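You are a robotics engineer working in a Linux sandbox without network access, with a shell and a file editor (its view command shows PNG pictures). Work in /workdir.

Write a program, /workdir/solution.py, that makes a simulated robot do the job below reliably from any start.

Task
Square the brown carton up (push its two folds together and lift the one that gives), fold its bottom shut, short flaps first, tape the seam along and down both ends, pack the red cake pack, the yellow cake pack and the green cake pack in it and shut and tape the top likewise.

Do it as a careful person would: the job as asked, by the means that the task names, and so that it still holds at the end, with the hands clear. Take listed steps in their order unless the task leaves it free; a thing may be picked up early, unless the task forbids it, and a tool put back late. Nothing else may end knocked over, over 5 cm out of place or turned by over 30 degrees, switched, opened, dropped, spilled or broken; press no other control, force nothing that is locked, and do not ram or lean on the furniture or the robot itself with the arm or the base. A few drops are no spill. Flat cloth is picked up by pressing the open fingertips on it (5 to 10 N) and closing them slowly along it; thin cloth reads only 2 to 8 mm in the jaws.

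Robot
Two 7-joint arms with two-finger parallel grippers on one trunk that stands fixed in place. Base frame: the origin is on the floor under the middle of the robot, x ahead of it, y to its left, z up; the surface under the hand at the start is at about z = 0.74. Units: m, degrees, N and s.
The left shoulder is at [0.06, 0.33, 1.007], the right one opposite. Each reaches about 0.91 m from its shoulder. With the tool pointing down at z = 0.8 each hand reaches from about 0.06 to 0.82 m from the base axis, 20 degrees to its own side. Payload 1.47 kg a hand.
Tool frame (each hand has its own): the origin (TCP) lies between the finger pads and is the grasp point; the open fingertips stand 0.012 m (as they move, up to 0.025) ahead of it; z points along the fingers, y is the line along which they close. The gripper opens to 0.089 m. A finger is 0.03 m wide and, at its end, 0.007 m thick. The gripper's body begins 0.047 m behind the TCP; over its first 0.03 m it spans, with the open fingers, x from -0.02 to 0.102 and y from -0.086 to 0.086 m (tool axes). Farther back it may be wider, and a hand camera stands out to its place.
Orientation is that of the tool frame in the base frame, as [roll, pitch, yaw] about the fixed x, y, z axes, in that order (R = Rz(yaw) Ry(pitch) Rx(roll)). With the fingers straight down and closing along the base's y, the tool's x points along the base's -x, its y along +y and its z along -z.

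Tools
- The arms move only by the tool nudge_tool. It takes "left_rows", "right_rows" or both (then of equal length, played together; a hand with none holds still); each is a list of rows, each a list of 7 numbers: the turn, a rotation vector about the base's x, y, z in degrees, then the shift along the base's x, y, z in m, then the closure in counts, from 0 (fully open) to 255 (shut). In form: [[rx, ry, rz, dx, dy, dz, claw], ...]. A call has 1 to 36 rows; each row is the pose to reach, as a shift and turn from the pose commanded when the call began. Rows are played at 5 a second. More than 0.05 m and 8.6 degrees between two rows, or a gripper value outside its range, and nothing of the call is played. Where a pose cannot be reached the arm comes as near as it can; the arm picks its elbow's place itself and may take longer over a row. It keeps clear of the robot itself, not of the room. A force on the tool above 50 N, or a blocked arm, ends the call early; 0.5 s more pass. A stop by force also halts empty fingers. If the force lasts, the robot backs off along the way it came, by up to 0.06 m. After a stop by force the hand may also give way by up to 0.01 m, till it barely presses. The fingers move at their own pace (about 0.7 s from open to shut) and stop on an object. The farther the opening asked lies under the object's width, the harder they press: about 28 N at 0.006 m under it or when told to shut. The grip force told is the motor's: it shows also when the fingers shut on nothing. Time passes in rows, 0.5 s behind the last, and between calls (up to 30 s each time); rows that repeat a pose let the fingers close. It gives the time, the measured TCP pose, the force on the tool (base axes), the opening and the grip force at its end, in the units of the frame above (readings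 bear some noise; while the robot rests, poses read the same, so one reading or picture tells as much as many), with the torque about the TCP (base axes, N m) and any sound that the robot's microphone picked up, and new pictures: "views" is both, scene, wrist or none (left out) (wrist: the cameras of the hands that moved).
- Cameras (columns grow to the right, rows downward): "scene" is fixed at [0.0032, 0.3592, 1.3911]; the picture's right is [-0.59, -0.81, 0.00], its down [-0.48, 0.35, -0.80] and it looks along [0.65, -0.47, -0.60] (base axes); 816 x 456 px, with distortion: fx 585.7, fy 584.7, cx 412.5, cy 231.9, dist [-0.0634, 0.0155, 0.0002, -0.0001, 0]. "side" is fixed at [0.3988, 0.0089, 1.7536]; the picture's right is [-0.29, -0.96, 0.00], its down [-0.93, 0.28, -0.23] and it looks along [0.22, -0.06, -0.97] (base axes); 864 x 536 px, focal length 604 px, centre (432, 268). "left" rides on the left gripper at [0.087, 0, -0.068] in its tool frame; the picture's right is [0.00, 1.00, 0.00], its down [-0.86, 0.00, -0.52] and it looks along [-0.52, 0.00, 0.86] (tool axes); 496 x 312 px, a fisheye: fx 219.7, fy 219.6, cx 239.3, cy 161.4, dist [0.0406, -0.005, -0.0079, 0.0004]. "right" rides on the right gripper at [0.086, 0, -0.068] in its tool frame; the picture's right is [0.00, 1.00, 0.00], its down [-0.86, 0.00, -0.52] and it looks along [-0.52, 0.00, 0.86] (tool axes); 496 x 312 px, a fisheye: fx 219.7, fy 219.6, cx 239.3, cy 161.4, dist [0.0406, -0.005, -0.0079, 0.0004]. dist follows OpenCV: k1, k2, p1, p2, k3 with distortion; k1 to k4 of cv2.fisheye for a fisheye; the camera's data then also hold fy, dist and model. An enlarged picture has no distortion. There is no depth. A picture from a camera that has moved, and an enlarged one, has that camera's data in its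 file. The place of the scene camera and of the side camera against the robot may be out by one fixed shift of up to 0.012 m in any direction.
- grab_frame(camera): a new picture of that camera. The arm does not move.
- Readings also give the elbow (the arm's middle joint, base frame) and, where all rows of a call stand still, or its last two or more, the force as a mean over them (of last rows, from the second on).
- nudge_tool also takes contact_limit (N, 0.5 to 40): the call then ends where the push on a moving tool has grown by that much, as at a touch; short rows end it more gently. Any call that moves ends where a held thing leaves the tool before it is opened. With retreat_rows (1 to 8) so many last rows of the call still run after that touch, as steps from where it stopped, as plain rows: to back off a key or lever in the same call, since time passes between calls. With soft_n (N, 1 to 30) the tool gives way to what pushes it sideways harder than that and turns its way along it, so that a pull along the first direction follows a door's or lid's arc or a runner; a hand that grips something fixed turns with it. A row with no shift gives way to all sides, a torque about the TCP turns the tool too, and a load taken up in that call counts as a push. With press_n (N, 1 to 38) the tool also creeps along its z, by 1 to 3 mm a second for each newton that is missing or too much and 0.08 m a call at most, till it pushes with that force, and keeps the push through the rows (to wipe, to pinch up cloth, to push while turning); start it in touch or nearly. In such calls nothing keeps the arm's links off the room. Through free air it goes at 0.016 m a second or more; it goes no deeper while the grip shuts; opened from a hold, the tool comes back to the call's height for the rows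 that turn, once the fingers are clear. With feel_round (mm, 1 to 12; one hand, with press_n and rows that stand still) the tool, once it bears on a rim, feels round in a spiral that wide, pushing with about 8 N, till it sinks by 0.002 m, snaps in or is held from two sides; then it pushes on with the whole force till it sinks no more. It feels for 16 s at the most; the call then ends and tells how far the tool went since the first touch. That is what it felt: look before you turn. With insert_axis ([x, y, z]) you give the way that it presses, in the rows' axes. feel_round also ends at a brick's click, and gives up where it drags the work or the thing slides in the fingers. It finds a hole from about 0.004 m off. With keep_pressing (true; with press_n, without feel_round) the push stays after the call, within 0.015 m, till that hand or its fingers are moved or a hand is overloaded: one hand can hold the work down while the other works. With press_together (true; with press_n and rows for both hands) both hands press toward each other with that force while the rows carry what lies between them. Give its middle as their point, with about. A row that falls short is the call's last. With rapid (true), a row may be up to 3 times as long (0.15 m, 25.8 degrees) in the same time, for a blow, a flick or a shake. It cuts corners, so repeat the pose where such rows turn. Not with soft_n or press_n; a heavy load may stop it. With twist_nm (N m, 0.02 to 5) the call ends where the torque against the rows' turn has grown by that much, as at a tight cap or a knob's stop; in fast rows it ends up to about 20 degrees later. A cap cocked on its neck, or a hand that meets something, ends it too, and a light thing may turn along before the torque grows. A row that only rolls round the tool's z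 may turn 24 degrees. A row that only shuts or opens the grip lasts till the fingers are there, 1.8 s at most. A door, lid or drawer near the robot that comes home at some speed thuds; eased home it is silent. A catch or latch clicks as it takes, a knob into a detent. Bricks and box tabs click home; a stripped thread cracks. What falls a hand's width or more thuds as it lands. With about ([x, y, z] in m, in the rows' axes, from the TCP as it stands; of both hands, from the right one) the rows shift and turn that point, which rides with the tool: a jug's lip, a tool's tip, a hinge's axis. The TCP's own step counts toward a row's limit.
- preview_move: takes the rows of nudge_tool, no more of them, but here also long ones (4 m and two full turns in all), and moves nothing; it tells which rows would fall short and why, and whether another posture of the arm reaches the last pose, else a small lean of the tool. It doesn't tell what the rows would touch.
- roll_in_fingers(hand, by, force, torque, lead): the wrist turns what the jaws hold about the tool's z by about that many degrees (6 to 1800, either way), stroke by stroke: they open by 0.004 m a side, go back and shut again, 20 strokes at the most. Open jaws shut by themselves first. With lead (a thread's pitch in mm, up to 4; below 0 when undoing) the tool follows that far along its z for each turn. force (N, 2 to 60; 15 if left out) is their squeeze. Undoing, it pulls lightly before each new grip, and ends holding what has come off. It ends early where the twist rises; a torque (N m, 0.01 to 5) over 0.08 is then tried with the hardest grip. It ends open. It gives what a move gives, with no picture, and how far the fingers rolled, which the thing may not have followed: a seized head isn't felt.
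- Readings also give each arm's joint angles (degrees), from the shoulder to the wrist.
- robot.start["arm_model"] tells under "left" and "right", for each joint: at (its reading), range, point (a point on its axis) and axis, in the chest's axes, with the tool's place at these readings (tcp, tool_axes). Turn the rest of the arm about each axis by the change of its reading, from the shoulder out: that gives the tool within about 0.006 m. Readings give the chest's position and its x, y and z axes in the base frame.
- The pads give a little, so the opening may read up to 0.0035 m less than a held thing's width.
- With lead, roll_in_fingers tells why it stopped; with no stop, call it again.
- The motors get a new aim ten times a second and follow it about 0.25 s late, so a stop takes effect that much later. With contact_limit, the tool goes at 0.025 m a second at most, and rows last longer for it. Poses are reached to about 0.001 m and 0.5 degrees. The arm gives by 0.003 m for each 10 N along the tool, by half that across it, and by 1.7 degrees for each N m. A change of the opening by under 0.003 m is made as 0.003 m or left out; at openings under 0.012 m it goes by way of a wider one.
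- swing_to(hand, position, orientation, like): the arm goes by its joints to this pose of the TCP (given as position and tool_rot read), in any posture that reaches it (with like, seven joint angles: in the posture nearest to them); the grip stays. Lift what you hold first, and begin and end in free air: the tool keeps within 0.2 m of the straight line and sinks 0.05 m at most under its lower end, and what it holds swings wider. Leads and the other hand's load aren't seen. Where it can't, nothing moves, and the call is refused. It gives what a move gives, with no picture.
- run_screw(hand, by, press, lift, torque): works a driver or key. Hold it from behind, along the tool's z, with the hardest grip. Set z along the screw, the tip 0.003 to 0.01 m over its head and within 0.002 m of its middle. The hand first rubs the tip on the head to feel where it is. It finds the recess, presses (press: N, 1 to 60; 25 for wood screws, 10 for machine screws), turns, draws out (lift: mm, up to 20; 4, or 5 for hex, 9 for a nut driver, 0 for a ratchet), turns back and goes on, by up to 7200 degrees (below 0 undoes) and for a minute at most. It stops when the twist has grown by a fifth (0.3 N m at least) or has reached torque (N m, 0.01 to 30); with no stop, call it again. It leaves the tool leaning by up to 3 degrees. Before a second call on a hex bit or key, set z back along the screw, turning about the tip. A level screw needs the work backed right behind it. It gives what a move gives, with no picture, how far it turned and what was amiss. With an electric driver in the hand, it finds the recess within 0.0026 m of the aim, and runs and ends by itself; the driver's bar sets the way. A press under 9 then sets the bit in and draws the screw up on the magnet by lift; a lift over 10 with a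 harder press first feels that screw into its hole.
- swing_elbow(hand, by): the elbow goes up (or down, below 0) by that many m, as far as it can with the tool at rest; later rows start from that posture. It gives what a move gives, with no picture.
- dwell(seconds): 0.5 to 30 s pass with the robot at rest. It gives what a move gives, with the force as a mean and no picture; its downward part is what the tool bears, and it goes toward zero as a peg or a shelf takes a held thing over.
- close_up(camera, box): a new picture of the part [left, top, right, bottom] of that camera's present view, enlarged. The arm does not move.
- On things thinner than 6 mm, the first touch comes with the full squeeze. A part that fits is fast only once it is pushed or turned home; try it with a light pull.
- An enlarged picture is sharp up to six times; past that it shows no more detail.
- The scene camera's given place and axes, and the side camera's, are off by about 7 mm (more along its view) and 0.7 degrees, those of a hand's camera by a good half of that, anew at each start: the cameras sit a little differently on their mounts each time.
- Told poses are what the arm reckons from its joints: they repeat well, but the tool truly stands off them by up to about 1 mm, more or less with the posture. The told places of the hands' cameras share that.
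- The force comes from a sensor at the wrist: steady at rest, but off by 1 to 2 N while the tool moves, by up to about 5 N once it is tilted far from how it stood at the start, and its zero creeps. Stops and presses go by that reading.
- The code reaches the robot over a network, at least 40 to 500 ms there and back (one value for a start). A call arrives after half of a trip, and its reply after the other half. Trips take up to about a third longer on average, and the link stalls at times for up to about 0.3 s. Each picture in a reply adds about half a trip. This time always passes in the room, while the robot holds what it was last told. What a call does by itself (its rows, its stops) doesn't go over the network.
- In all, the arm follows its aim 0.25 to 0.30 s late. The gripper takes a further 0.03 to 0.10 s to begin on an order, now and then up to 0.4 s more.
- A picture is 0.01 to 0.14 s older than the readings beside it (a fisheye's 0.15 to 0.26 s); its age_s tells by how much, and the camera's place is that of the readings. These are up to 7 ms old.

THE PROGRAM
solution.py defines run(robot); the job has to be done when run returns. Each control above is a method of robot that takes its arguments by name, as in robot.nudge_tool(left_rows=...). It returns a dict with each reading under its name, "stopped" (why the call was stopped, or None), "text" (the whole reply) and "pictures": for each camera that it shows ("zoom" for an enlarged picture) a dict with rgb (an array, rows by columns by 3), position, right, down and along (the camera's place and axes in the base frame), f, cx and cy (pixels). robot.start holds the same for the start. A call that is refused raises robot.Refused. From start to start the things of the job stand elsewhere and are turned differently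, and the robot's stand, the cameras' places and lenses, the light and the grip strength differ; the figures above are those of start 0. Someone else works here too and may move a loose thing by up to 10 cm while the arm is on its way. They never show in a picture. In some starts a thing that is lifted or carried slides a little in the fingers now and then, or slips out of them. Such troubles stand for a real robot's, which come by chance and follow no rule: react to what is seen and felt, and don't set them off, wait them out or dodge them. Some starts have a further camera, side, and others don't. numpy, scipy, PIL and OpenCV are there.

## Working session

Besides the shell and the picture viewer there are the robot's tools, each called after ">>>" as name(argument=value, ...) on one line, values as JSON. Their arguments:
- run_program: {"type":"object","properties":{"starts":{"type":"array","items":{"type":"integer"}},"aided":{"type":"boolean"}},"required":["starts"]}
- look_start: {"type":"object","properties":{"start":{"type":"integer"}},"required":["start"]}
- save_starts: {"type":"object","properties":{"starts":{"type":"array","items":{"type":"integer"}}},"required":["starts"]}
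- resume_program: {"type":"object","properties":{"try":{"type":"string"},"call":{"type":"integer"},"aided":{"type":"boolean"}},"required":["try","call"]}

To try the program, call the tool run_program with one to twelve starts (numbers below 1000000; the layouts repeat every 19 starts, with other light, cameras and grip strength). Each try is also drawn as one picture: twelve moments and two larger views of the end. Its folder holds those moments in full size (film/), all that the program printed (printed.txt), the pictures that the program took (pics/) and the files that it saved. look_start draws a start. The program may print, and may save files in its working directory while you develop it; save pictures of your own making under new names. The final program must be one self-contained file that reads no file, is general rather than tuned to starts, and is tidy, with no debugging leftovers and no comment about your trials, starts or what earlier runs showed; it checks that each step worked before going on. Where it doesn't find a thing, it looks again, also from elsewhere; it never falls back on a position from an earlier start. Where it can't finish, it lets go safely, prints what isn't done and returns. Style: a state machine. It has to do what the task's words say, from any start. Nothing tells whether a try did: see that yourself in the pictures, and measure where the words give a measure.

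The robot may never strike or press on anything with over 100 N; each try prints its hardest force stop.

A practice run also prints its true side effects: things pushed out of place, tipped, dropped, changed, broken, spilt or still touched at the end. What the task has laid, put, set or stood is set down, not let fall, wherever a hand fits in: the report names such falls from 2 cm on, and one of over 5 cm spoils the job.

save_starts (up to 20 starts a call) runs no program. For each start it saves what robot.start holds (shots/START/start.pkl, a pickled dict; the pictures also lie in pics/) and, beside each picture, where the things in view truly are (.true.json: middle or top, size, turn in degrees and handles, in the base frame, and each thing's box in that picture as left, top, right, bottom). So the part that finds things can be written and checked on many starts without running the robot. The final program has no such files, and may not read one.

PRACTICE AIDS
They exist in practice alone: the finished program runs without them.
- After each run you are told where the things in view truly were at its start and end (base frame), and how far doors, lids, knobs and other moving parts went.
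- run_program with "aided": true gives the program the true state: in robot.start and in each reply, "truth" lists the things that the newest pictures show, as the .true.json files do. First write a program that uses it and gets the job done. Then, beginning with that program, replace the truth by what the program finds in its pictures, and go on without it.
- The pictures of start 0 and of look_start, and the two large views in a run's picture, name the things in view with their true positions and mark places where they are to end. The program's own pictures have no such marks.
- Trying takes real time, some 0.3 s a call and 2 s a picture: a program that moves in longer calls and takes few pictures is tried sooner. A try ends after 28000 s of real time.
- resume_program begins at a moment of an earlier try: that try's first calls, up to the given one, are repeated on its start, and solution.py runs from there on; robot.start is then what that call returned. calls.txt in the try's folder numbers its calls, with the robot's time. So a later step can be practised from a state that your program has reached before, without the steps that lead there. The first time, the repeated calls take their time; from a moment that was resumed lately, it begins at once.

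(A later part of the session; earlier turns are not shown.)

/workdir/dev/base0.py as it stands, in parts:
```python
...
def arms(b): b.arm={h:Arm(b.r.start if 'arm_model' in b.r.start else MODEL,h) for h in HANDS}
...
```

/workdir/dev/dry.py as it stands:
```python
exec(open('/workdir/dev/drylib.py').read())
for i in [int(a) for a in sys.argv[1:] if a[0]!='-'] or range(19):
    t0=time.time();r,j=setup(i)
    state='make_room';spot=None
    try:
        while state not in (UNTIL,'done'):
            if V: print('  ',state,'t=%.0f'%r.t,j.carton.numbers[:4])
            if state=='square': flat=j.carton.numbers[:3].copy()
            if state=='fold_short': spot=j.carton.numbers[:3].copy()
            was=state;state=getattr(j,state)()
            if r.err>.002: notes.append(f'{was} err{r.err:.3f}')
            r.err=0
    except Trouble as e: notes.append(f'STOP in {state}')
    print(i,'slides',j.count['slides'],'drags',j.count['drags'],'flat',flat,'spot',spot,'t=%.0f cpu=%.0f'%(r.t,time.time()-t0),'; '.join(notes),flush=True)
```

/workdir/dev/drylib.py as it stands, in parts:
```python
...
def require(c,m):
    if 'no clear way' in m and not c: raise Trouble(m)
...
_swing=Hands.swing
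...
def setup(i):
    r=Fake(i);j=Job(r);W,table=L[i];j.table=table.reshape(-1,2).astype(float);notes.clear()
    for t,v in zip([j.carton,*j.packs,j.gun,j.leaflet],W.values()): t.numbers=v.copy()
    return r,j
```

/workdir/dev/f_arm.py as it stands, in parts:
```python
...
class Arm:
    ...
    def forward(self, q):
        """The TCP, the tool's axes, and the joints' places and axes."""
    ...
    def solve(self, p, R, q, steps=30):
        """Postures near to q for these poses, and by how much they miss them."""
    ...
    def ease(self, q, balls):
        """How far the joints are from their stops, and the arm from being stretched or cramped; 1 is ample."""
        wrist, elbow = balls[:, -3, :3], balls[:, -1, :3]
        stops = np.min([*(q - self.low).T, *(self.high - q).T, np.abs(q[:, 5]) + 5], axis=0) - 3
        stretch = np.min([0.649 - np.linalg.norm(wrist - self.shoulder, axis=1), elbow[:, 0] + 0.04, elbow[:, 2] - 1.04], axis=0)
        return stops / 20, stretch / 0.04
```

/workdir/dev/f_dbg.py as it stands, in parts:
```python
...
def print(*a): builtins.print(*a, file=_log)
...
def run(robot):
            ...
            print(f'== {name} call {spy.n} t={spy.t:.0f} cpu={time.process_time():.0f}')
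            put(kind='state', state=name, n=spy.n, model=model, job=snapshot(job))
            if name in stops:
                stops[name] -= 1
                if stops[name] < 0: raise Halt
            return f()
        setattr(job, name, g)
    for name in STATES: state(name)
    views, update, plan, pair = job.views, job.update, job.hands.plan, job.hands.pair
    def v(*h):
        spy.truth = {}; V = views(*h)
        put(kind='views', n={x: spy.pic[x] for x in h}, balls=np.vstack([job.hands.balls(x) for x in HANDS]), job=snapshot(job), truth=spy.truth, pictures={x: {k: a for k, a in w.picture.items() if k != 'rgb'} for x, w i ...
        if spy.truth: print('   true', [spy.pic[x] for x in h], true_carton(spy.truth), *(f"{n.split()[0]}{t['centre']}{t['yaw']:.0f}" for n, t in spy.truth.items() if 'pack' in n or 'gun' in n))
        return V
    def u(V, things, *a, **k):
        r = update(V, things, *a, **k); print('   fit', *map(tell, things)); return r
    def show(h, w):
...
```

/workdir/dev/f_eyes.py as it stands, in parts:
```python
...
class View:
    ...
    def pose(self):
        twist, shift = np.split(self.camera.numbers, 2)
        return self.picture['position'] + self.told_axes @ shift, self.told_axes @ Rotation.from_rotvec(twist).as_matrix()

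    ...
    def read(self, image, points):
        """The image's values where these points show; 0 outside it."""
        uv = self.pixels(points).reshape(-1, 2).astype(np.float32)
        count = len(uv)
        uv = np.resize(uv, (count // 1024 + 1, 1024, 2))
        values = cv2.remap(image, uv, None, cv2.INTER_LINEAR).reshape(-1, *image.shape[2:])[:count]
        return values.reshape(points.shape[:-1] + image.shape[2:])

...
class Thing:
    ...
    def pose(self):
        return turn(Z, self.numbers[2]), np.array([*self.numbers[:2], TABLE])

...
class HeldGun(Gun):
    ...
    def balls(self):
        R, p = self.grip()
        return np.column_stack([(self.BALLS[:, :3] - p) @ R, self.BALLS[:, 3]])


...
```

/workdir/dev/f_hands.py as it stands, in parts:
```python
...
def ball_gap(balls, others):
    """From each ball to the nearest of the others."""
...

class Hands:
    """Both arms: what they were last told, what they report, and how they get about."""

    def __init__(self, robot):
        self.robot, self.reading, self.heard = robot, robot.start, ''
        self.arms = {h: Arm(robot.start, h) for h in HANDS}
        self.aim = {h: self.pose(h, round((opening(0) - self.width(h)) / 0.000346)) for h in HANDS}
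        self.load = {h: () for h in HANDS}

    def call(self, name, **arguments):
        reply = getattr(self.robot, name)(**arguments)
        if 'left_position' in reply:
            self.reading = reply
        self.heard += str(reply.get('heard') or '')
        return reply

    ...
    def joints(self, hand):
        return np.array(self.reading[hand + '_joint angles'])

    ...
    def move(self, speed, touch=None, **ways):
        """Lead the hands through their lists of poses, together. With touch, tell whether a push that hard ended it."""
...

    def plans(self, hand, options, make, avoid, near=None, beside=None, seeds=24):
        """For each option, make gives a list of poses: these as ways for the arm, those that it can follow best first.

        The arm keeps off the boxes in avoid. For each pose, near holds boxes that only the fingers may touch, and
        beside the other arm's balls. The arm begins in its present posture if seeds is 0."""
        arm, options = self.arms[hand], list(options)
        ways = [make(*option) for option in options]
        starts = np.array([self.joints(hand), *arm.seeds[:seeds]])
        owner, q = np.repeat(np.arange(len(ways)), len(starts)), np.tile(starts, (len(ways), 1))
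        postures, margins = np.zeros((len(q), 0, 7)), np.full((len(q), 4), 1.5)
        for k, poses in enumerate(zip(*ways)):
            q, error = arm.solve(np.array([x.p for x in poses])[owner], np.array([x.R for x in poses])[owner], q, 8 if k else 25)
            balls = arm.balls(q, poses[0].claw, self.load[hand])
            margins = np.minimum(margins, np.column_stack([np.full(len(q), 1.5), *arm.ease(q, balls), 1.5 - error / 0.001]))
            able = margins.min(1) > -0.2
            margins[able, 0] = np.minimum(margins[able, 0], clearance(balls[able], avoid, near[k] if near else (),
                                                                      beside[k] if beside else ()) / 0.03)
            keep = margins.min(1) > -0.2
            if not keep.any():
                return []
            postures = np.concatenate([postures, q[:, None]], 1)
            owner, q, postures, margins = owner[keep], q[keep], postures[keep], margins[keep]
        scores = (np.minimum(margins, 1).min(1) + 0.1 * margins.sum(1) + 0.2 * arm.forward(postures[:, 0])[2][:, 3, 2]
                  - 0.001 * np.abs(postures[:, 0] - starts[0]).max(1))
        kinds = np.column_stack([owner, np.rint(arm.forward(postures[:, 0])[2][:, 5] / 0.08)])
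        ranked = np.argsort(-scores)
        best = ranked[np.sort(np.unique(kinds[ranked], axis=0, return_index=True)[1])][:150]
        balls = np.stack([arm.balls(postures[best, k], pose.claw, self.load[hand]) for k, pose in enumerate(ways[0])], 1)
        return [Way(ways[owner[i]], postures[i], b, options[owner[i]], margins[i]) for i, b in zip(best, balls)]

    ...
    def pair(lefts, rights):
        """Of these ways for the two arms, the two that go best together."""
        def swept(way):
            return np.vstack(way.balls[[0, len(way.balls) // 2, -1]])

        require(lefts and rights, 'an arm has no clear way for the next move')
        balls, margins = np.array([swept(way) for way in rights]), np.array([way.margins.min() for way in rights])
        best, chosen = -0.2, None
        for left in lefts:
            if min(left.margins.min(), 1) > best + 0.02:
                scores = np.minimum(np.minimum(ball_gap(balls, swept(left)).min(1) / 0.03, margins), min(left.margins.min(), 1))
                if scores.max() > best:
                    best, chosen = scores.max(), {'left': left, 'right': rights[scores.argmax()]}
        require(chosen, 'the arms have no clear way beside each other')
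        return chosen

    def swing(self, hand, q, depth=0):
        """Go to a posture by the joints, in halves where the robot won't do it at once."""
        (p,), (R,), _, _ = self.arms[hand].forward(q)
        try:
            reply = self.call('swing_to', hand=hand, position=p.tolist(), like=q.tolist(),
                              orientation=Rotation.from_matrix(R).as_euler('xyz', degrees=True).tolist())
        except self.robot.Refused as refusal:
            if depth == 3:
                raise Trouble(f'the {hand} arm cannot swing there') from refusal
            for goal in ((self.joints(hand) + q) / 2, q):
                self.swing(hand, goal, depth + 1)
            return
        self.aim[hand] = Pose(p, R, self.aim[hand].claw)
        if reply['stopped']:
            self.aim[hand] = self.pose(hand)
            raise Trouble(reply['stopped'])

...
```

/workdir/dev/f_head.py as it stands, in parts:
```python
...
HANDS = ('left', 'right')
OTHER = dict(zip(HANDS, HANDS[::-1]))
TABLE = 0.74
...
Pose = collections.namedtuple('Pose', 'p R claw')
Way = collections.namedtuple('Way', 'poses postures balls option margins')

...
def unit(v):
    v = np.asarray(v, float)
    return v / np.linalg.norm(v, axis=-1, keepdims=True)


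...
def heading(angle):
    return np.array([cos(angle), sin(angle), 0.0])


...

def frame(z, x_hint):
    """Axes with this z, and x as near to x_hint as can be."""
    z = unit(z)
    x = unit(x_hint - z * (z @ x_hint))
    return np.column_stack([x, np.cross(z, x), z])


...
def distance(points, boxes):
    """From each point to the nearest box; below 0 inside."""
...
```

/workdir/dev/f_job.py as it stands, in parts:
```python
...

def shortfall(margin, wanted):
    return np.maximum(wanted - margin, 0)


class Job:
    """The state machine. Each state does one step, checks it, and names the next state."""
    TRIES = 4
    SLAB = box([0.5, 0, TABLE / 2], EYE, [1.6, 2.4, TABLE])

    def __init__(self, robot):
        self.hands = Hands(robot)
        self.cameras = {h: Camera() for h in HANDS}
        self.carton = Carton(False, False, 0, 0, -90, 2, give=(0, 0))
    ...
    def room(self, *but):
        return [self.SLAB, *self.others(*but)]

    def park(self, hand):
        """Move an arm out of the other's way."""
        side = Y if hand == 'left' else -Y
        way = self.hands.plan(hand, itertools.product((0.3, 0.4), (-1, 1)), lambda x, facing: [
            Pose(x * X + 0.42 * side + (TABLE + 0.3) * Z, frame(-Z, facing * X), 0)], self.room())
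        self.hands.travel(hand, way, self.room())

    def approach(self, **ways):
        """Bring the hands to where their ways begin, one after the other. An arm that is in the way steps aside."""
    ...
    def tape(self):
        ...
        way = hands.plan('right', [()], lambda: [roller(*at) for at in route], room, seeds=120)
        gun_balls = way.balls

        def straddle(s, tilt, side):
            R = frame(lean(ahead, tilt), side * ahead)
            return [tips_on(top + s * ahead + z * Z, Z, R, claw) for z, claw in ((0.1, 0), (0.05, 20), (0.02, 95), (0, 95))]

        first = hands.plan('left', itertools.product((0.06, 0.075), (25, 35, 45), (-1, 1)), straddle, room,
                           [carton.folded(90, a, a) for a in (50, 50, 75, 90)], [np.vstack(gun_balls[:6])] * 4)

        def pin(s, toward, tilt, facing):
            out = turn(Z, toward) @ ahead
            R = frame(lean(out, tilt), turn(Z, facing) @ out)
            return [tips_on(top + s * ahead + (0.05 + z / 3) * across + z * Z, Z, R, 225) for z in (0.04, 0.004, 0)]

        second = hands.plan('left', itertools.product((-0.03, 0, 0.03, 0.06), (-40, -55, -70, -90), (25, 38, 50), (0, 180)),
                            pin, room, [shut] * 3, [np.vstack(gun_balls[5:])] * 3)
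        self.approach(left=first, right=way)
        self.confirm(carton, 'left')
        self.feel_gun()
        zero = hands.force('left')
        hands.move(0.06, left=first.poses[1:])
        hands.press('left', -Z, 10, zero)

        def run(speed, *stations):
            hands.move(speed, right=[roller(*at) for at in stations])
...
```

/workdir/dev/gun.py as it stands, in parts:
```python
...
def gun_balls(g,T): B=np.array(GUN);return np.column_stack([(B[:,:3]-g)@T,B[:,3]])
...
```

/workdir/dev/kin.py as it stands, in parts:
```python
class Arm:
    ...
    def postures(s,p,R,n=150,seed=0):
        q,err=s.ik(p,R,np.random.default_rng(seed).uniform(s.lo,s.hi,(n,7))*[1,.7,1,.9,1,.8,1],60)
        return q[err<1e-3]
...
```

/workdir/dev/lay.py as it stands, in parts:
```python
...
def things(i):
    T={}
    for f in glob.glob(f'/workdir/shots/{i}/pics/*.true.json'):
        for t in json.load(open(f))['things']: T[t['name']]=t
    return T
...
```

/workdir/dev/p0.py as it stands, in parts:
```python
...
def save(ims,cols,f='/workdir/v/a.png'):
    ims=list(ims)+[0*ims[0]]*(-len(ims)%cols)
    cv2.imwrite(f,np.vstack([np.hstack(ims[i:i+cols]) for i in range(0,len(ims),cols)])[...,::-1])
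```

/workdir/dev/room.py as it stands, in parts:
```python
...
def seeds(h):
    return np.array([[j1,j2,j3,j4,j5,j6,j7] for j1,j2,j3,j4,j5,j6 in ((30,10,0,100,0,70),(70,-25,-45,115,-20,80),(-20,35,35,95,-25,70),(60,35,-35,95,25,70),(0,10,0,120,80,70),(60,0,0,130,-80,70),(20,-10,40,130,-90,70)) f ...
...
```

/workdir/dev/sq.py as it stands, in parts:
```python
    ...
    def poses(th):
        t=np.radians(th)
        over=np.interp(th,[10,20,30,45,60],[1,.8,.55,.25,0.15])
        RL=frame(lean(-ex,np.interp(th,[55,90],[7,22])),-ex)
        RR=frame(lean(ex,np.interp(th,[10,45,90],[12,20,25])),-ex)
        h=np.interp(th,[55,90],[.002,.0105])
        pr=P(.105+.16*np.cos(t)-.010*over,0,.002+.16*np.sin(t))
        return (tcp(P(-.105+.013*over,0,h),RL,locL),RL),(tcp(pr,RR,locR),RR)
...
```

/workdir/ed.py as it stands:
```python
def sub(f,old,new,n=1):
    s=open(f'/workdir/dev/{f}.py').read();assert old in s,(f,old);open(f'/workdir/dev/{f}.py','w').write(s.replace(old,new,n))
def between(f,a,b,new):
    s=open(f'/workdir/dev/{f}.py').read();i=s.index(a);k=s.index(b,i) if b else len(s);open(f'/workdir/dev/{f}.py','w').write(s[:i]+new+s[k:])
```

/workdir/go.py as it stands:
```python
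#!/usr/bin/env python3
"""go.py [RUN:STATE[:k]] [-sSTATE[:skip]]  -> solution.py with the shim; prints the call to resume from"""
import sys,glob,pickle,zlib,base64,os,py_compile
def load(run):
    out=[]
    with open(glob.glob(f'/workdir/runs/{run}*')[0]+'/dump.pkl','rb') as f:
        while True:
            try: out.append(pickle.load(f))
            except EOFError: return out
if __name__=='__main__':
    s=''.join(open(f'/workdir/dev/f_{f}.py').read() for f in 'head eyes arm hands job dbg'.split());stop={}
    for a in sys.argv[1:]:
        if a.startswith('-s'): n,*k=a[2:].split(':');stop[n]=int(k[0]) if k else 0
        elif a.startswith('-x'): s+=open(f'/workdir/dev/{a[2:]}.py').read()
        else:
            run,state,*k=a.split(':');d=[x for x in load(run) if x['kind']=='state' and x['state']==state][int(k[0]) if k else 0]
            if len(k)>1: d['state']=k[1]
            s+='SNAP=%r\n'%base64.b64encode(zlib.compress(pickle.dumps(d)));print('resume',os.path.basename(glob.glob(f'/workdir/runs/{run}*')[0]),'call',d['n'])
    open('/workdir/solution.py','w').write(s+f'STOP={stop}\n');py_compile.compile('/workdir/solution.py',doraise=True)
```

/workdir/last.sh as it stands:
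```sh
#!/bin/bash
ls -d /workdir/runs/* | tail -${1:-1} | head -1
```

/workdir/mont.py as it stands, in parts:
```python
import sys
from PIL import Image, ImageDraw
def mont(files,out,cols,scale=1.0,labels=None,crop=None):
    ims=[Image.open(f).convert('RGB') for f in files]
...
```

>>> resume_program(try="035_start0", call=178, aided=true)

```text
start 0: the program ran to its end; ended at 356 s after 28 calls; force stops 0; side effects: order on the floor; picture: runs/036_start0/film.png
truly, at the start (base frame, m): brown carton middle [0.583, -0.168, 0.742], turned -117.0 degrees; red cake pack middle [0.583, 0.136, 0.759], turned -107.0 degrees; brown carton inside top [0.547, -0.15, 0.823], turned -117.0 degrees; yellow cake pack middle [0.624, 0.28, 0.759], turned -2.0 degrees; green cake pack middle [0.728, 0.133, 0.759], turned 178.0 degrees; brown carton back bottom flap middle [0.433, -0.271, 0.751], turned to 0.0 degrees (shut 90.0, open 0.0); brown carton right bottom flap middle [0.425, -0.295, 0.745], turned to -0.0 degrees (shut 90.0, open 0.0); brown carton front bottom flap middle [0.506, -0.128, 0.742], turned to 0.0 degrees (shut 90.0, open 0.0); brown carton back wall middle [0.51, -0.31, 0.751], turned to 178.0 degrees (shut 90.0, open 0.0); brown carton left bottom flap middle [0.521, -0.108, 0.748], turned to 0.0 degrees (shut 90.0, open 0.0); brown carton left wall middle [0.594, -0.145, 0.748], turned to 2.0 degrees (shut 90.0, open 0.0); brown carton back top flap middle [0.587, -0.349, 0.751], turned to 0.0 degrees (shut 90.0, open 0.0); brown carton front top flap middle [0.66, -0.207, 0.742], turned to 0.0 degrees (shut 90.0, open 0.0); brown carton left top flap middle [0.668, -0.183, 0.748], turned to 0.0 degrees (shut 90.0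, open 0.0)
truly, at the end (base frame, m): brown carton middle [0.305, -0.188, 0.86], turned -68.0 degrees; red cake pack middle [0.583, 0.136, 0.759], turned -107.0 degrees; brown carton inside top [0.38, -0.158, 0.904], turned -68.0 degrees; yellow cake pack middle [0.624, 0.28, 0.759], turned -2.0 degrees; green cake pack middle [0.728, 0.133, 0.759], turned 178.0 degrees; brown carton back wall middle [0.457, -0.127, 0.868], turned to 89.8 degrees (shut 90.0, open 0.0); brown carton back bottom flap middle [0.417, -0.142, 0.911], turned to 90.0 degrees (shut 90.0, open 0.0); blue tape gun middle [0.554, -0.13, 0.782], turned 113.0 degrees; brown carton left bottom flap middle [0.355, -0.096, 0.905], turned to 89.7 degrees (shut 90.0, open 0.0); brown carton right bottom flap middle [0.404, -0.219, 0.907], turned to 89.7 degrees (shut 90.0, open 0.0); brown carton left wall middle [0.342, -0.058, 0.863], turned to 90.2 degrees (shut 90.0, open 0.0); brown carton front bottom flap middle [0.341, -0.173, 0.908], turned to 90.0 degrees (shut 90.0, open 0.0); brown carton right wall middle [0.421, -0.257, 0.865], turned to 90.2 degrees (shut 90.0, open 0.0); brown carton left top flap middle [0.346, -0.058, 0.78], turned to 0.0 degrees (shut 90.0, open 0.0); brown carton front top flap middle [0.31, -0.187, 0.774], turned to 1.4 degrees (shut 90.0, open 0.0); leaflet middle [0.931, -0.12, 0.873], turned -84.0 degrees
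truly, parts that move: brown carton back bottom flap turns from 90 (shut) to 0 (open) degrees: 0 at the start, 0 to 90 on the way, 90 at the end; brown carton right bottom flap turns from 90 (shut) to 0 (open) degrees: -0 at the start, -0 to 89.7 on the way, 89.7 at the end; brown carton front bottom flap turns from 90 (shut) to 0 (open) degrees: 0 at the start, 0 to 90 on the way, 90 at the end; brown carton back wall turns from 90 (shut) to 0 (open) degrees: 178 at the start, 89.8 to 178 on the way, 89.8 at the end; brown carton left bottom flap turns from 90 (shut) to 0 (open) degrees: 0 at the start, 0 to 89.7 on the way, 89.7 at the end; brown carton left wall turns from 90 (shut) to 0 (open) degrees: 2 at the start, 2 to 90.2 on the way, 90.2 at the end; brown carton back top flap turns from 90 (shut) to 0 (open) degrees: 0 at the start, 0 to 1.5 on the way, 1.4 at the end; brown carton front top flap turns from 90 (shut) to 0 (open) degrees: 0 at the start, 0 to 2.1 on the way, 1.4 at the end
```

```bash
cd /workdir && cut -c1-230 $(./last.sh)/log.txt | sed 's/ red\[0.583.*//' | tail -n +20
```

```text
      [201] nudge t=352 R[ 0.476 -0.134  1.141] F[-0.7  0.3  2.7] w0.0221 g28 heard=rip, rip
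      [202] nudge t=354 L[ 0.44  -0.028  0.99 ] F[ 1.1 -0.7 -0.3] w0.0552 g0 
      [203] swing t=356 L[ 0.582 -0.027  1.022] F[5.8 0.2 6.6] w0.0552 g0 stopped=stopped (left hand): the arm was blocked; the commanded pose is now the measured one heard=rip, snap, thud
tape: stopped (left hand): the arm was blocked; the commanded pose is now the measured one
Traceback (most recent call last):
  File "solution.py", line 1662, in run
    try: job.run(*([snap['state']] if snap else []))
         ~~~~~~~^^^^^^^^^^^^^^^^^^^^^^^^^^^^^^^^^^^^
  File "solution.py", line 922, in run
    state = getattr(self, state)()
  File "solution.py", line 1642, in g
    return f()
  File "solution.py", line 1425, in tape
    hands.travel('left', second, [*room, *shut])
    ~~~~~~~~~~~~^^^^^^^^^^^^^^^^^^^^^^^^^^^^^^^^
  File "solution.py", line 880, in travel
    self.swing(hand, q)
    ~~~~~~~~~~^^^^^^^^^
  File "solution.py", line 836, in swing
    raise Trouble(reply['stopped'])
<run_path>.Trouble: stopped (left hand): the arm was blocked; the commanded pose is now the measured one

== end call 203 t=356 cpu=2 Carton[ 0.477 -0.134][-70.6  90.8  87.   87.   53.   48.8] q0.93/115 red[   0.58     0.136 -108.298] q0.00/0 yellow[   0.623    0.279 -182.069] q0.00/0 green[   0.725    0.13  -184.336] q0.18/6 Leaflet[
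```

```bash
cd /workdir && cut -c1-200 $(./last.sh)/log.txt | sed 's/ red\[0.583.*//' | head -20; tail -4 runs/036_start0/calls.txt; ls runs/036_start0/film; python3 mont.py v/a.png 2 0.8 runs/036_start0/film/1[01]*
```

```text
== tape call 178 t=0 cpu=0
   true [180] C[ 0.478 -0.132  0.866] O[ 0.478 -0.132] yaw -71.2 up [ 0. -1.  0.] tilt 0.0 th 89.5 bb=49 bt=2 fb=53 ft=2 lb=88 rb=87
    plan right () [1.5 1.  1.5 1.5] [  92.  -72.  -48.  124.  -73.   76. -152.]
    plan left (0.075, 45, 1) [1.5 1.5 1.5 1.5] [  52.   13.  -29.  102. -125.  -45.  -78.]
    plan left (0.06, -55, 50, 0) [0.9 1.5 1.5 1.5] [-17.  44.  56.  84.  15.  73.  81.]
      refused swing_to right: it found no way there; nothing moved
      refused swing_to right: it found no way there; nothing moved
      refused swing_to right: it found no way there; nothing moved
   true [190] C[ 0.478 -0.133  0.866] O[ 0.478 -0.132] yaw -71.2 up [-0. -1.  0.] tilt 0.0 th 89.5 bb=49 bt=2 fb=53 ft=2 lb=88 rb=87
   fit Carton[ 0.477 -0.133][-71.   90.3  87.   87.   52.2  47. ] q0.93/115
   true [192] C[ 0.478 -0.132  0.866] O[ 0.478 -0.132] yaw -71.2 up [-0. -1.  0.] tilt 0.1 th 89.5 bb=49 bt=2 fb=53 ft=2 lb=88 rb=87
      [193] nudge t=337 L[ 0.447 -0.048  0.945] F[ 0.6 -2.   7.6] w0.0557 g0 
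      [194] nudge t=339 R[ 0.523 -0.268  1.089] F[-0.7  0.5 -3.5] w0.0221 g28 
      [195] nudge t=340 R[ 0.523 -0.266  1.09 ] F[-0.7  0.3 -3.4] w0.0221 g28 
      [196] nudge t=341 R[ 0.522 -0.264  1.09 ] F[-0.3 -0.4 -3.5] w0.0221 g28 
      [197] nudge t=342 R[ 0.521 -0.262  1.09 ] F[-0.2 -1.1 -3.3] w0.0221 g28 
      [198] nudge t=343 R[ 0.52 -0.26  1.09] F[ 0.  -2.1 -3.2] w0.0221 g28 
      [199] nudge t=344 R[ 0.521 -0.26   1.089] F[ 0.  -2.5 -3.2] w0.0221 g28 
      [200] nudge t=348 R[ 0.507 -0.222  1.146] F[-1.1  0.   2.3] w0.0221 g28 heard=rip
      [201] nudge t=352 R[ 0.476 -0.134  1.141] F[-0.7  0.3  2.7] w0.0221 g28 heard=rip, rip
200 347.6 s nudge_tool
201 351.8 s nudge_tool
202 353.5 s nudge_tool
203 356.3 s swing_to
00_275s.png
01_275s.png
02_290s.png
03_290s.png
04_305s.png
05_305s.png
06_322s.png
07_322s.png
08_340s.png
09_340s.png
10_356s.png
11_356s.png
```

View /workdir/v/a.png

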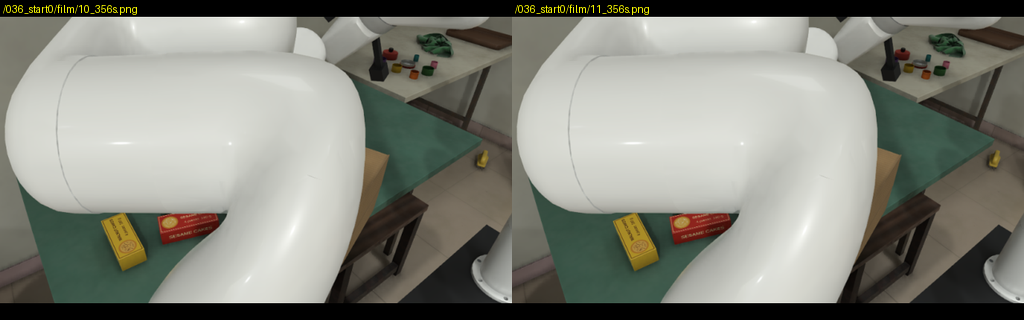

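```bash
cd /workdir && python3 - <<'EOF'
from ed import *
sub('f_dbg',"    job.views, job.update,",'''    swing = job.hands.swing
    def sw(h, q, *a, **k):
        H = job.hands; q0 = H.joints(h); t0 = spy.t; B = H.arms[h].balls(np.linspace(q0, q, 30), H.aim[h].claw, H.load[h])
        gaps = (distance(B[..., :3], job.room()) - B[..., 3]).min(), ball_gap(B, H.balls(OTHER[h])).min()
        try: swing(h, q, *a, **k)
        finally:
            off = np.abs(H.joints(h) - q).max()
            if off > 3 or min(gaps) < .015 or 'SWINGS' in globals(): print(f'      [{spy.n}] swing {h} {q0.round(0)} -> {q.round(0)} {spy.t - t0:.1f}s gaps {gaps[0]:.3f} {gaps[1]:.3f}', f'GOT {H.joints(h).round(0)}' * (off > 3))
    job.hands.swing = sw
    job.views, job.update,''')
sub('f_dbg',"f'GOT {H.joints(h).round(0)}' * (off > 3)","f'GOT {H.joints(h).round(0)}' * int(off > 3)")
EOF
echo "SWINGS=1" > dev/xs.py; ./go.py 035:tape -sturn_over -xxs
```

```text
resume 035_start0 call 178
```

>>> resume_program(try="035_start0", call=178)

```text
start 0: the program ran to its end; ended at 394 s after 55 calls; force stops 0; side effects: order gun is still touched; picture: runs/037_start0/film.png
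truly, at the start (base frame, m): brown carton middle [0.583, -0.168, 0.742], turned -117.0 degrees; red cake pack middle [0.583, 0.136, 0.759], turned -107.0 degrees; brown carton inside top [0.547, -0.15, 0.823], turned -117.0 degrees; yellow cake pack middle [0.624, 0.28, 0.759], turned -2.0 degrees; green cake pack middle [0.728, 0.133, 0.759], turned 178.0 degrees; brown carton back bottom flap middle [0.433, -0.271, 0.751], turned to 0.0 degrees (shut 90.0, open 0.0); brown carton right bottom flap middle [0.425, -0.295, 0.745], turned to -0.0 degrees (shut 90.0, open 0.0); brown carton front bottom flap middle [0.506, -0.128, 0.742], turned to 0.0 degrees (shut 90.0, open 0.0); brown carton back wall middle [0.51, -0.31, 0.751], turned to 178.0 degrees (shut 90.0, open 0.0); brown carton left bottom flap middle [0.521, -0.108, 0.748], turned to 0.0 degrees (shut 90.0, open 0.0); brown carton left wall middle [0.594, -0.145, 0.748], turned to 2.0 degrees (shut 90.0, open 0.0); brown carton back top flap middle [0.587, -0.349, 0.751], turned to 0.0 degrees (shut 90.0, open 0.0); brown carton front top flap middle [0.66, -0.207, 0.742], turned to 0.0 degrees (shut 90.0, open 0.0); brown carton left top flap middle [0.668, -0.183, 0.748], turned to 0.0 degrees (shut 90.0, open 0.0)
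truly, at the end (base frame, m): brown carton middle [0.4, -0.157, 0.866], turned -72.0 degrees; red cake pack middle [0.583, 0.136, 0.759], turned -107.0 degrees; brown carton inside top [0.477, -0.131, 0.906], turned -72.0 degrees; yellow cake pack middle [0.624, 0.28, 0.759], turned -2.0 degrees; green cake pack middle [0.728, 0.133, 0.759], turned 178.0 degrees; blue tape gun middle [0.409, 0.063, 1.14], turned -68.0 degrees; brown carton left bottom flap middle [0.457, -0.068, 0.908], turned to 89.7 degrees (shut 90.0, open 0.0); brown carton left wall middle [0.444, -0.029, 0.866], turned to 90.2 degrees (shut 90.0, open 0.0); brown carton front bottom flap middle [0.438, -0.144, 0.912], turned to 89.7 degrees (shut 90.0, open 0.0); brown carton back bottom flap middle [0.516, -0.117, 0.912], turned to 89.7 degrees (shut 90.0, open 0.0); brown carton back wall middle [0.555, -0.104, 0.866], turned to 89.8 degrees (shut 90.0, open 0.0); brown carton right bottom flap middle [0.498, -0.193, 0.908], turned to 89.7 degrees (shut 90.0, open 0.0); brown carton left top flap middle [0.444, -0.029, 0.784], turned to 0.0 degrees (shut 90.0, open 0.0)
truly, parts that move: brown carton back bottom flap turns from 90 (shut) to 0 (open) degrees: 0 at the start, 0 to 89.7 on the way, 89.7 at the end; brown carton right bottom flap turns from 90 (shut) to 0 (open) degrees: -0 at the start, -0 to 89.7 on the way, 89.7 at the end; brown carton front bottom flap turns from 90 (shut) to 0 (open) degrees: 0 at the start, 0 to 89.7 on the way, 89.7 at the end; brown carton back wall turns from 90 (shut) to 0 (open) degrees: 178 at the start, 89.8 to 178 on the way, 89.8 at the end; brown carton left bottom flap turns from 90 (shut) to 0 (open) degrees: 0 at the start, 0 to 89.7 on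 the way, 89.7 at the end; brown carton left wall turns from 90 (shut) to 0 (open) degrees: 2 at the start, 2 to 90.2 on the way, 90.2 at the end; brown carton back top flap turns from 90 (shut) to 0 (open) degrees: 0 at the start, 0 to 1.8 on the way, 1.8 at the end; brown carton front top flap turns from 90 (shut) to 0 (open) degrees: 0 at the start, 0 to 2.1 on the way, 1.2 at the end
```

```bash
cd /workdir && grep -v nudge $(./last.sh)/log.txt | cut -c1-230 | head -30
```

```text
== tape call 178 t=0 cpu=0
    plan right () [1.5 1.  1.5 1.5] [  92.  -72.  -48.  124.  -73.   76. -152.]
    plan left (0.075, 45, 1) [1.5 1.5 1.5 1.5] [  52.   13.  -29.  102. -125.  -45.  -78.]
    plan left (0.06, -55, 50, 0) [0.9 1.5 1.5 1.5] [-17.  44.  56.  84.  15.  73.  81.]
      [181] swing left [ -38.   34.  117.  105.  -46.   80. -126.] -> [  55.   12.  -31.   91. -132.  -52.  -66.] 4.4s gaps 0.053 0.224 
      [182] swing left [  52.   12.  -28.   92. -133.  -52.  -66.] -> [  52.   13.  -29.  102. -125.  -45.  -78.] 1.1s gaps 0.056 0.322 GOT [  49.   12.  -25.  102. -126.  -45.  -77.]
      refused swing_to right: it found no way there; nothing moved
      refused swing_to right: it found no way there; nothing moved
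      refused swing_to right: it found no way there; nothing moved
      [183] swing right [-31.  24.  -4. 128. -63. -30.  36.] -> [-22.  22. -11. 122. -67. -23.  21.] 1.8s gaps 0.097 0.316 
      [184] swing right [-22.  22. -10. 122. -66. -23.  20.] -> [-14.  21. -18. 116. -71. -16.   7.] 1.2s gaps 0.098 0.311 GOT [-14.  20. -17. 117. -67. -16.   3.]
      [184] swing right [-31.  24.  -4. 128. -63. -30.  36.] -> [-14.  21. -18. 116. -71. -16.   7.] 3.0s gaps 0.097 0.310 GOT [-14.  20. -17. 117. -67. -16.   3.]
      [185] swing right [-14.  20. -17. 117. -67. -16.   3.] -> [  3.  17. -31. 105. -79.  -2. -23.] 1.4s gaps 0.104 0.302 
      [185] swing right [-31.  24.  -4. 128. -63. -30.  36.] -> [  3.  17. -31. 105. -79.  -2. -23.] 4.4s gaps 0.097 0.301 
      [186] swing right [  2.  17. -29. 104. -80.  -1. -21.] -> [ 37.  11. -58.  81. -94.  27. -82.] 2.1s gaps 0.155 0.299 
      [186] swing right [-31.  24.  -4. 128. -63. -30.  36.] -> [ 37.  11. -58.  81. -94.  27. -82.] 6.5s gaps 0.097 0.299 
      [187] swing right [ 35.  10. -56.  81. -94.  27. -82.] -> [  92.  -72.  -48.  124.  -73.   76. -152.] 2.4s gaps 0.048 0.232 GOT [  75.  -55.  -49.  126.  -56.   57. -160.]
      [188] swing right [  75.  -55.  -49.  126.  -56.   57. -160.] -> [  92.  -72.  -48.  124.  -73.   76. -152.] 1.7s gaps 0.047 0.230 GOT [  73.  -54.  -49.  126.  -55.   56. -161.]
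   fit Carton[ 0.477 -0.133][-71.   90.5  87.   87.   51.8  47.4] q0.90/116
      [205] swing left [  43.   10.  -22.  114. -118.  -40.  -92.] -> [-30.  33.  63.  91.  21.  79.  79.] 4.4s gaps 0.005 0.048 
      [206] swing left [-30.  32.  62.  92.  22.  79.  78.] -> [-17.  44.  56.  84.  15.  73.  81.] 1.2s gaps 0.015 0.083 
== return_gun call 223 t=390 cpu=2
      [224] swing left [-16.  43.  54.  83.  17.  73.  80.] -> [-77. -36.  36. 119.  20.  91. 134.] 2.5s gaps 0.044 0.030 
      refused swing_to left: it found no way there; nothing moved
      refused swing_to left: it found no way there; nothing moved
      [225] swing left [-75. -35.  35. 120.  19.  90. 135.] -> [-74. -36.  37. 121.  21.  88. 137.] 1.1s gaps 0.321 0.030 
      refused swing_to left: it found no way there; nothing moved
      [226] swing left [-74. -35.  37. 121.  20.  88. 137.] -> [-74. -36.  38. 122.  21.  87. 137.] 0.9s gaps 0.314 0.029 
      refused swing_to left: it found no way there; nothing moved
      [226] swing left [-73. -36.  38. 122.  21.  87. 138.] -> [-74. -37.  40. 123.  23.  87. 138.] 0.0s gaps 0.306 0.027 
```

```bash
cd /workdir && grep nudge $(./last.sh)/log.txt | cut -c1-150 | tail -22; cat > dev/t6.py <<'EOF'
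exec(open('/workdir/dev/drylib.py').read())
r,j=setup(0)
for h,qs in (('right',[[92,-72,-48,124,-73,76,-152],[75,-55,-49,126,-56,57,-160],[-28,24,-7,127,-64,-31,38],[3,17,-31,105,-79,-2,-23]]),('left',[[-74,-37,40,123,23,87,138],[-77,-36,36,119,20,91,134],[-17,44,56,84,15,73,81]])):
    A=j.hands.arms[h];print(A.low,A.high)
    for q in qs:
        p,R,J,_=A.forward(np.array(q,float));print(h,q,'tcp',p[0],'elbow',J[0,3],'wrist',J[0,5])
EOF
python3 dev/t6.py
```

```text
      [200] nudge t=344 R[ 0.52  -0.259  1.09 ] F[ 0.1 -2.7 -3.1] w0.0221 g28 
      [201] nudge t=345 R[ 0.52  -0.259  1.09 ] F[ 0.3 -2.9 -3.3] w0.0221 g28 
      [202] nudge t=349 R[ 0.507 -0.222  1.146] F[-0.6  0.   1.9] w0.0221 g28 heard=rip
      [203] nudge t=352 R[ 0.476 -0.133  1.141] F[-1.   0.2  1.6] w0.0221 g28 heard=rip, rip
      [204] nudge t=354 L[ 0.44  -0.028  0.991] F[ 1.1 -0.4 -0.3] w0.0557 g0 
      [207] nudge t=361 L[ 0.527 -0.04   0.981] F[ 1.2 -0.5  0. ] w0.0108 g0 
      [208] nudge t=363 L[ 0.515 -0.043  0.945] F[ 1.2 -0.6  0.1] w0.0103 g0 
      [209] nudge t=364 L[ 0.516 -0.044  0.942] F[ 2.  -1.7  2.3] w0.0103 g0 
      [210] nudge t=364 L[ 0.516 -0.044  0.941] F[-0.7  2.1 10. ] w0.0108 g0 
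      [211] nudge t=365 L[ 0.517 -0.044  0.941] F[-0.7  2.7 16.6] w0.0108 g1 
      [212] nudge t=369 R[ 0.437 -0.022  1.126] F[-1.1  0.1  0.9] w0.0221 g29 heard=rip, rip
      [213] nudge t=370 R[ 0.436 -0.022  1.126] F[-1.2  0.3  2.4] w0.0221 g28 
      [214] nudge t=374 R[0.402 0.077 1.102] F[-1.2 -0.2  1.5] w0.0221 g28 heard=rip, rip
      [215] nudge t=376 R[0.393 0.103 1.083] F[-1.2  0.5 -3.6] w0.0221 g28 
      [216] nudge t=378 R[0.394 0.1   1.083] F[-1.8  1.8 -3.6] w0.0221 g28 
      [217] nudge t=379 R[0.395 0.098 1.083] F[-2.1  2.4 -3.5] w0.0221 g28 
      [218] nudge t=380 R[0.395 0.098 1.083] F[-2.   2.5 -3.4] w0.0221 g28 
      [219] nudge t=381 R[0.395 0.098 1.083] F[-2.2  3.2 -3.3] w0.0221 g28 
      [220] nudge t=383 R[0.394 0.098 1.049] F[-2.2  3.  -3.2] w0.0221 g28 
      [221] nudge t=387 R[0.389 0.113 1.164] F[-1.2  0.5 -3.5] w0.0221 g27 
      [222] nudge t=388 R[0.39  0.113 1.194] F[-1.1  0.5 -3.6] w0.0221 g28 heard=snap
      [223] nudge t=390 L[ 0.527 -0.04   0.982] F[ 1.3 -1.   0.1] w0.0103 g0 
[-175. -116. -175.   -3. -175.  -95. -175.] [175. 118. 175. 181. 175. 178. 175.]
right [92, -72, -48, 124, -73, 76, -152] tcp [ 0.54 -0.3   1.16] elbow [ 0.11 -0.6   1.13] wrist [ 0.34 -0.4   1.3 ]
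right [75, -55, -49, 126, -56, 57, -160] tcp [ 0.54 -0.3   1.16] elbow [ 0.04 -0.55  1.2 ] wrist [ 0.34 -0.39  1.3 ]
right [-28, 24, -7, 127, -64, -31, 38] tcp [ 0.62 -0.51  0.87] elbow [ 0.2  -0.41  1.25] wrist [ 0.39 -0.56  0.99]
right [3, 17, -31, 105, -79, -2, -23] tcp [ 0.71 -0.56  1.05] elbow [ 0.19 -0.35  1.27] wrist [ 0.48 -0.52  1.17]
[-175. -116. -175.   -3. -175.  -95. -175.] [175. 118. 175. 181. 175. 178. 175.]
left [-74, -37, 40, 123, 23, 87, 138] tcp [0.39 0.44 1.07] elbow [0.05 0.18 1.27] wrist [0.33 0.39 1.32]
left [-77, -36, 36, 119, 20, 91, 134] tcp [0.37 0.47 1.1 ] elbow [0.06 0.19 1.27] wrist [0.31 0.42 1.35]
left [-17, 44, 56, 84, 15, 73, 81] tcp [ 0.53 -0.04  0.98] elbow [0.29 0.35 1.2 ] wrist [0.57 0.15 1.15]
```

```bash
cd /workdir && python3 -c "
from PIL import Image;import glob
i=Image.open(sorted(glob.glob('$(./last.sh)/film/*'))[-1]);print(i.size);i.crop((280,100,560,380)).resize((840,840),Image.LANCZOS).resize((560,560)).save('v/a.png')"
```

```text
(640, 400)
```

View /workdir/v/a.png

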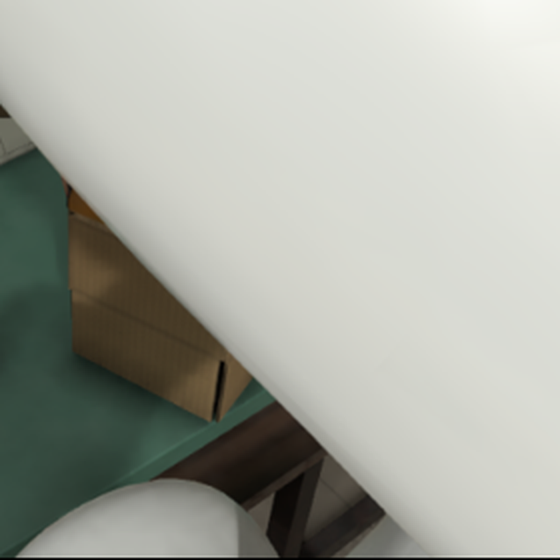

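```bash
cd /workdir && python3 - <<'EOF'
from ed import *
sub('f_head',"'poses postures balls option margins'","'poses postures balls option margins score'")
sub('f_hands','''class Hands:''','''def comfort(margin):
    return np.interp(margin, [-0.2, 0, 0.3, 1, 1.5], [-4, -1, 0.3, 1, 1.1])


class Hands:''')
sub('f_hands',"beside=None, seeds=24):","beside=None, like=None, seeds=24):")
sub('f_hands',"beside the other arm's balls. The arm begins in its present posture if seeds is 0.","beside the other arm's balls. A posture like the given one, or else like the present one, is preferred.")
sub('f_hands',"np.array([self.joints(hand), *arm.seeds[:seeds]])","np.array([self.joints(hand) if like is None else like, *arm.seeds[:seeds]])")
between('f_hands',"        scores = (np.minimum(margins, 1)","        ranked =",'''        joints = arm.forward(postures[:, 0])[2]
        scores = comfort(margins).sum(1) + 4 * np.minimum(joints[:, 3, 2], 1.24) - 0.003 * np.abs(postures[:, 0] - starts[0]).max(1)
        kinds = np.column_stack([owner, np.rint(joints[:, 5] / 0.08)])
''')
sub('f_hands',"options[owner[i]], margins[i])","options[owner[i]], margins[i], scores[i])")
between('f_hands',"        balls, margins = np.array([swept","        require(chosen",'''        balls, scores = np.array([swept(way) for way in rights]), np.array([way.score for way in rights])
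        best, chosen = -np.inf, None
        for left in lefts:
            if left.score + scores[0] + comfort(np.inf) > best:
                margins = ball_gap(balls, swept(left)).min(1) / 0.03
                totals = np.where(margins > -0.2, left.score + scores + comfort(margins), -np.inf)
                if totals.max() > best:
                    best, chosen = totals.max(), {'left': left, 'right': rights[totals.argmax()]}
''')
between('f_hands',"    def swing(",None,'''    def swing(self, hand, goal, stride=45):
        """Go to a posture by the joints, in strides so short that the robot takes no way of its own."""
        begin = self.joints(hand)
        for q in np.linspace(begin, goal, int(np.abs(goal - begin).max() / stride) + 2)[1:]:
            (p,), (R,), _, _ = self.arms[hand].forward(q)
            try:
                reply = self.call('swing_to', hand=hand, position=p.tolist(), like=q.tolist(),
                                  orientation=Rotation.from_matrix(R).as_euler('xyz', degrees=True).tolist())
            except self.robot.Refused:
                require(stride > 12, f'the {hand} arm cannot swing there')
                self.swing(hand, q, stride / 2)
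                continue
            self.aim[hand] = self.pose(hand) if reply['stopped'] else Pose(p, R, self.aim[hand].claw)
            require(not reply['stopped'], reply['stopped'])

    def travel(self, hand, way, avoid):
        """Go through free air to the beginning of a way: straight by the joints, or lifted, or by a posture between."""
        arm, claw = self.arms[hand], way.poses[0].claw
        rival = self.balls(OTHER[hand])
        inward = unit([-0.3, 0.5 * np.sign(arm.shoulder[1]), 0])
        lifts = np.array([0 * Z, 0.06 * Z, 0.06 * (Z + inward), 0.13 * (Z + inward), 0.22 * (Z + inward)])

        def lifted(q):
            p, R, _, _ = arm.forward(q)
            found, error = arm.solve(p + lifts, R, np.tile(q, (len(lifts), 1)))
            return found[error < 0.001]

        def cost(a, b):
            """For each pair of postures: the length of the swing, and a heavy charge for coming near to things."""
            a, b = np.broadcast_arrays(a, b)
            q, length = np.linspace(a, b, 16).reshape(-1, 7), np.abs(a - b).max(-1)
            balls = arm.balls(q, min(claw, self.aim[hand].claw), self.load[hand])
            gap = np.minimum(distance(balls[..., :3], avoid) - balls[..., 3], ball_gap(balls, rival))
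            gap = np.minimum(gap, np.minimum(balls[..., 0] + 0.02, 1.6 - balls[..., 2])).min(1).reshape(16, -1)
            wanted = np.minimum(np.linspace(gap[0], gap[-1], 16) - 0.005, 0.05)
            charge = 100 * shortfall(gap, wanted).max(0) + 1000 * shortfall(gap, np.minimum(wanted, 0.005)).max(0)
            charge += shortfall(gap[[0, -1]], 0.05).sum(0) * shortfall(30, length.ravel())
            if len(self.load[hand]):
                charge += 2 * shortfall(0.5, arm.forward(q)[1][:, 2, 2]).reshape(16, -1).max(0)
            return charge.reshape(length.shape) + length / 300 + 0.15 * (length > 0.5)

        first, last = self.joints(hand), way.postures[0]
        if np.abs(first - last).max() > 1:
            outs, ins = lifted(first), lifted(last)
            leave, arrive = cost(first, outs), cost(last, ins)
            totals = leave[:, None] + cost(outs[:, None], ins) + arrive
            i, j = np.unravel_index(totals.argmin(), totals.shape)
            total, route = totals.min(), [outs[i], ins[j]]
            for spread, good in ((25, 0.9), (40, 2), (60, 4)):
                if total > np.abs(first - last).max() / 300 + good:
                    middles = np.clip(self.chance.normal((first + last) / 2, spread, (80, 7)), arm.low + 5, arm.high - 5)
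                    middles = middles[np.argsort(-np.minimum(*arm.ease(middles, arm.balls(middles, claw))))[:40]]
                    ahead, behind = leave + cost(outs, middles[:, None]), arrive + cost(ins, middles[:, None])
                    k = (ahead.min(1) + behind.min(1)).argmin()
                    if ahead[k].min() + behind[k].min() < total:
                        total, route = ahead[k].min() + behind[k].min(), [outs[ahead[k].argmin()], middles[k], ins[behind[k].argmin()]]
            require(total < 10, f'the {hand} arm has no clear way to the next place')
            for begin, goal in zip([first, *route], [*route, last]):
                if np.abs(goal - begin).max() > 0.5:
                    self.swing(hand, goal)
        if claw != self.aim[hand].claw or np.linalg.norm(way.poses[0].p - self.aim[hand].p) > 0.001:
            self.move(0.1, **{hand: way.poses[:1] * 2})
''')
sub('f_hands',"        self.load = {h: () for h in HANDS}\n","        self.load = {h: () for h in HANDS}\n        self.chance = np.random.default_rng(0)\n")
between('f_job',"def shortfall","class Job","")
sub('f_head',"def frame(z, x_hint):","def shortfall(value, wanted):\n    return np.maximum(wanted - value, 0)\n\n\ndef frame(z, x_hint):")
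sub('f_job',"frame(-Z, facing * X), 0)], self.room())","frame(-Z, facing * X), 0)], self.room(),\n            beside=[self.hands.balls(OTHER[hand])])")
sub('f_job',"itertools.product((0.3, 0.4), (-1, 1)), lambda x, facing: [\n            Pose(x * X + 0.42 * side + (TABLE + 0.3) * Z, frame(-Z, facing * X), 0)]","itertools.product((0.35, 0.45), (0.36, 0.45), range(0, 360, 45)), lambda x, y, facing: [\n            Pose(x * X + y * side + (TABLE + 0.28) * Z, frame(-Z, heading(facing)), 0)]")
s=open('dev/f_job.py').read()
i=s.index("        def straddle(");k=s.index("        def pin(");m=s.index("        self.approach(left=first")
s=s[:i]+s[k:m].rstrip('\n')+'\n\n'+s[i:k].rstrip('\n').replace("[np.vstack(gun_balls[:6])] * 4)","[np.vstack(gun_balls[:6])] * 4, second.postures[0])")+'\n'+s[m:]
open('dev/f_job.py','w').write(s)
EOF
cat >> dev/drylib.py <<'EOF'
def swing(s,h,q,*a):
    q0=s.joints(h);d=np.abs(q-q0).max()
    if '-s' in sys.argv: print('        swing',h,q0.round(0),q.round(0),'%.0f'%d)
    s.robot.swung=getattr(s.robot,'swung',0)+d;_swing(s,h,q,*a)
Hands.swing=swing
EOF
sed -i "s/'t=%.0f cpu=%.0f'%(r.t,time.time()-t0)/'t=%.0f swung=%.0f cpu=%.0f'%(r.t,r.swung,time.time()-t0)/; s/except Trouble as e: notes.append(f'STOP in {state}')/except Trouble as e: notes.append(f'STOP in {state}: {e}')/" dev/dry.py
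time (python3 dev/dry.py 0 -v > v/d1.txt 2>&1 &  python3 dev/dry.py 6 14 > v/d2.txt 2>&1; wait; cat v/d1.txt v/d2.txt | grep -v '^shares' | cut -c1-220)
```

```text
   make_room t=0 [   0.58   -0.17 -117.31    2.  ]
   bring_carton t=0 [   0.58   -0.17 -117.31    2.  ]
     r:drag.make (90, 0) [1.07 1.5  1.5  1.5 ] [ 57.  22. -49. 121.  23.  46. -97.]
Traceback (most recent call last):
  File "/workdir/dev/dry.py", line 10, in <module>
    was=state;state=getattr(j,state)()
                    ~~~~~~~~~~~~~~~~^^
  File "f_job", line 213, in bring_carton
  File "f_job", line 165, in drag
  File "f_job", line 71, in approach
  File "f_hands", line 246, in travel
  File "<string>", line 64, in swing
  File "f_hands", line 200, in swing
  File "<string>", line 29, in require
TypeError: argument of type 'NoneType' is not iterable
Traceback (most recent call last):
  File "/workdir/dev/dry.py", line 10, in <module>
    was=state;state=getattr(j,state)()
                    ~~~~~~~~~~~~~~~~^^
  File "f_job", line 213, in bring_carton
  File "f_job", line 165, in drag
  File "f_job", line 71, in approach
  File "f_hands", line 246, in travel
  File "<string>", line 64, in swing
  File "f_hands", line 200, in swing
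  File "<string>", line 29, in require
TypeError: argument of type 'NoneType' is not iterable
real	0m1.293s
user	0m2.226s
sys	0m0.253s
```

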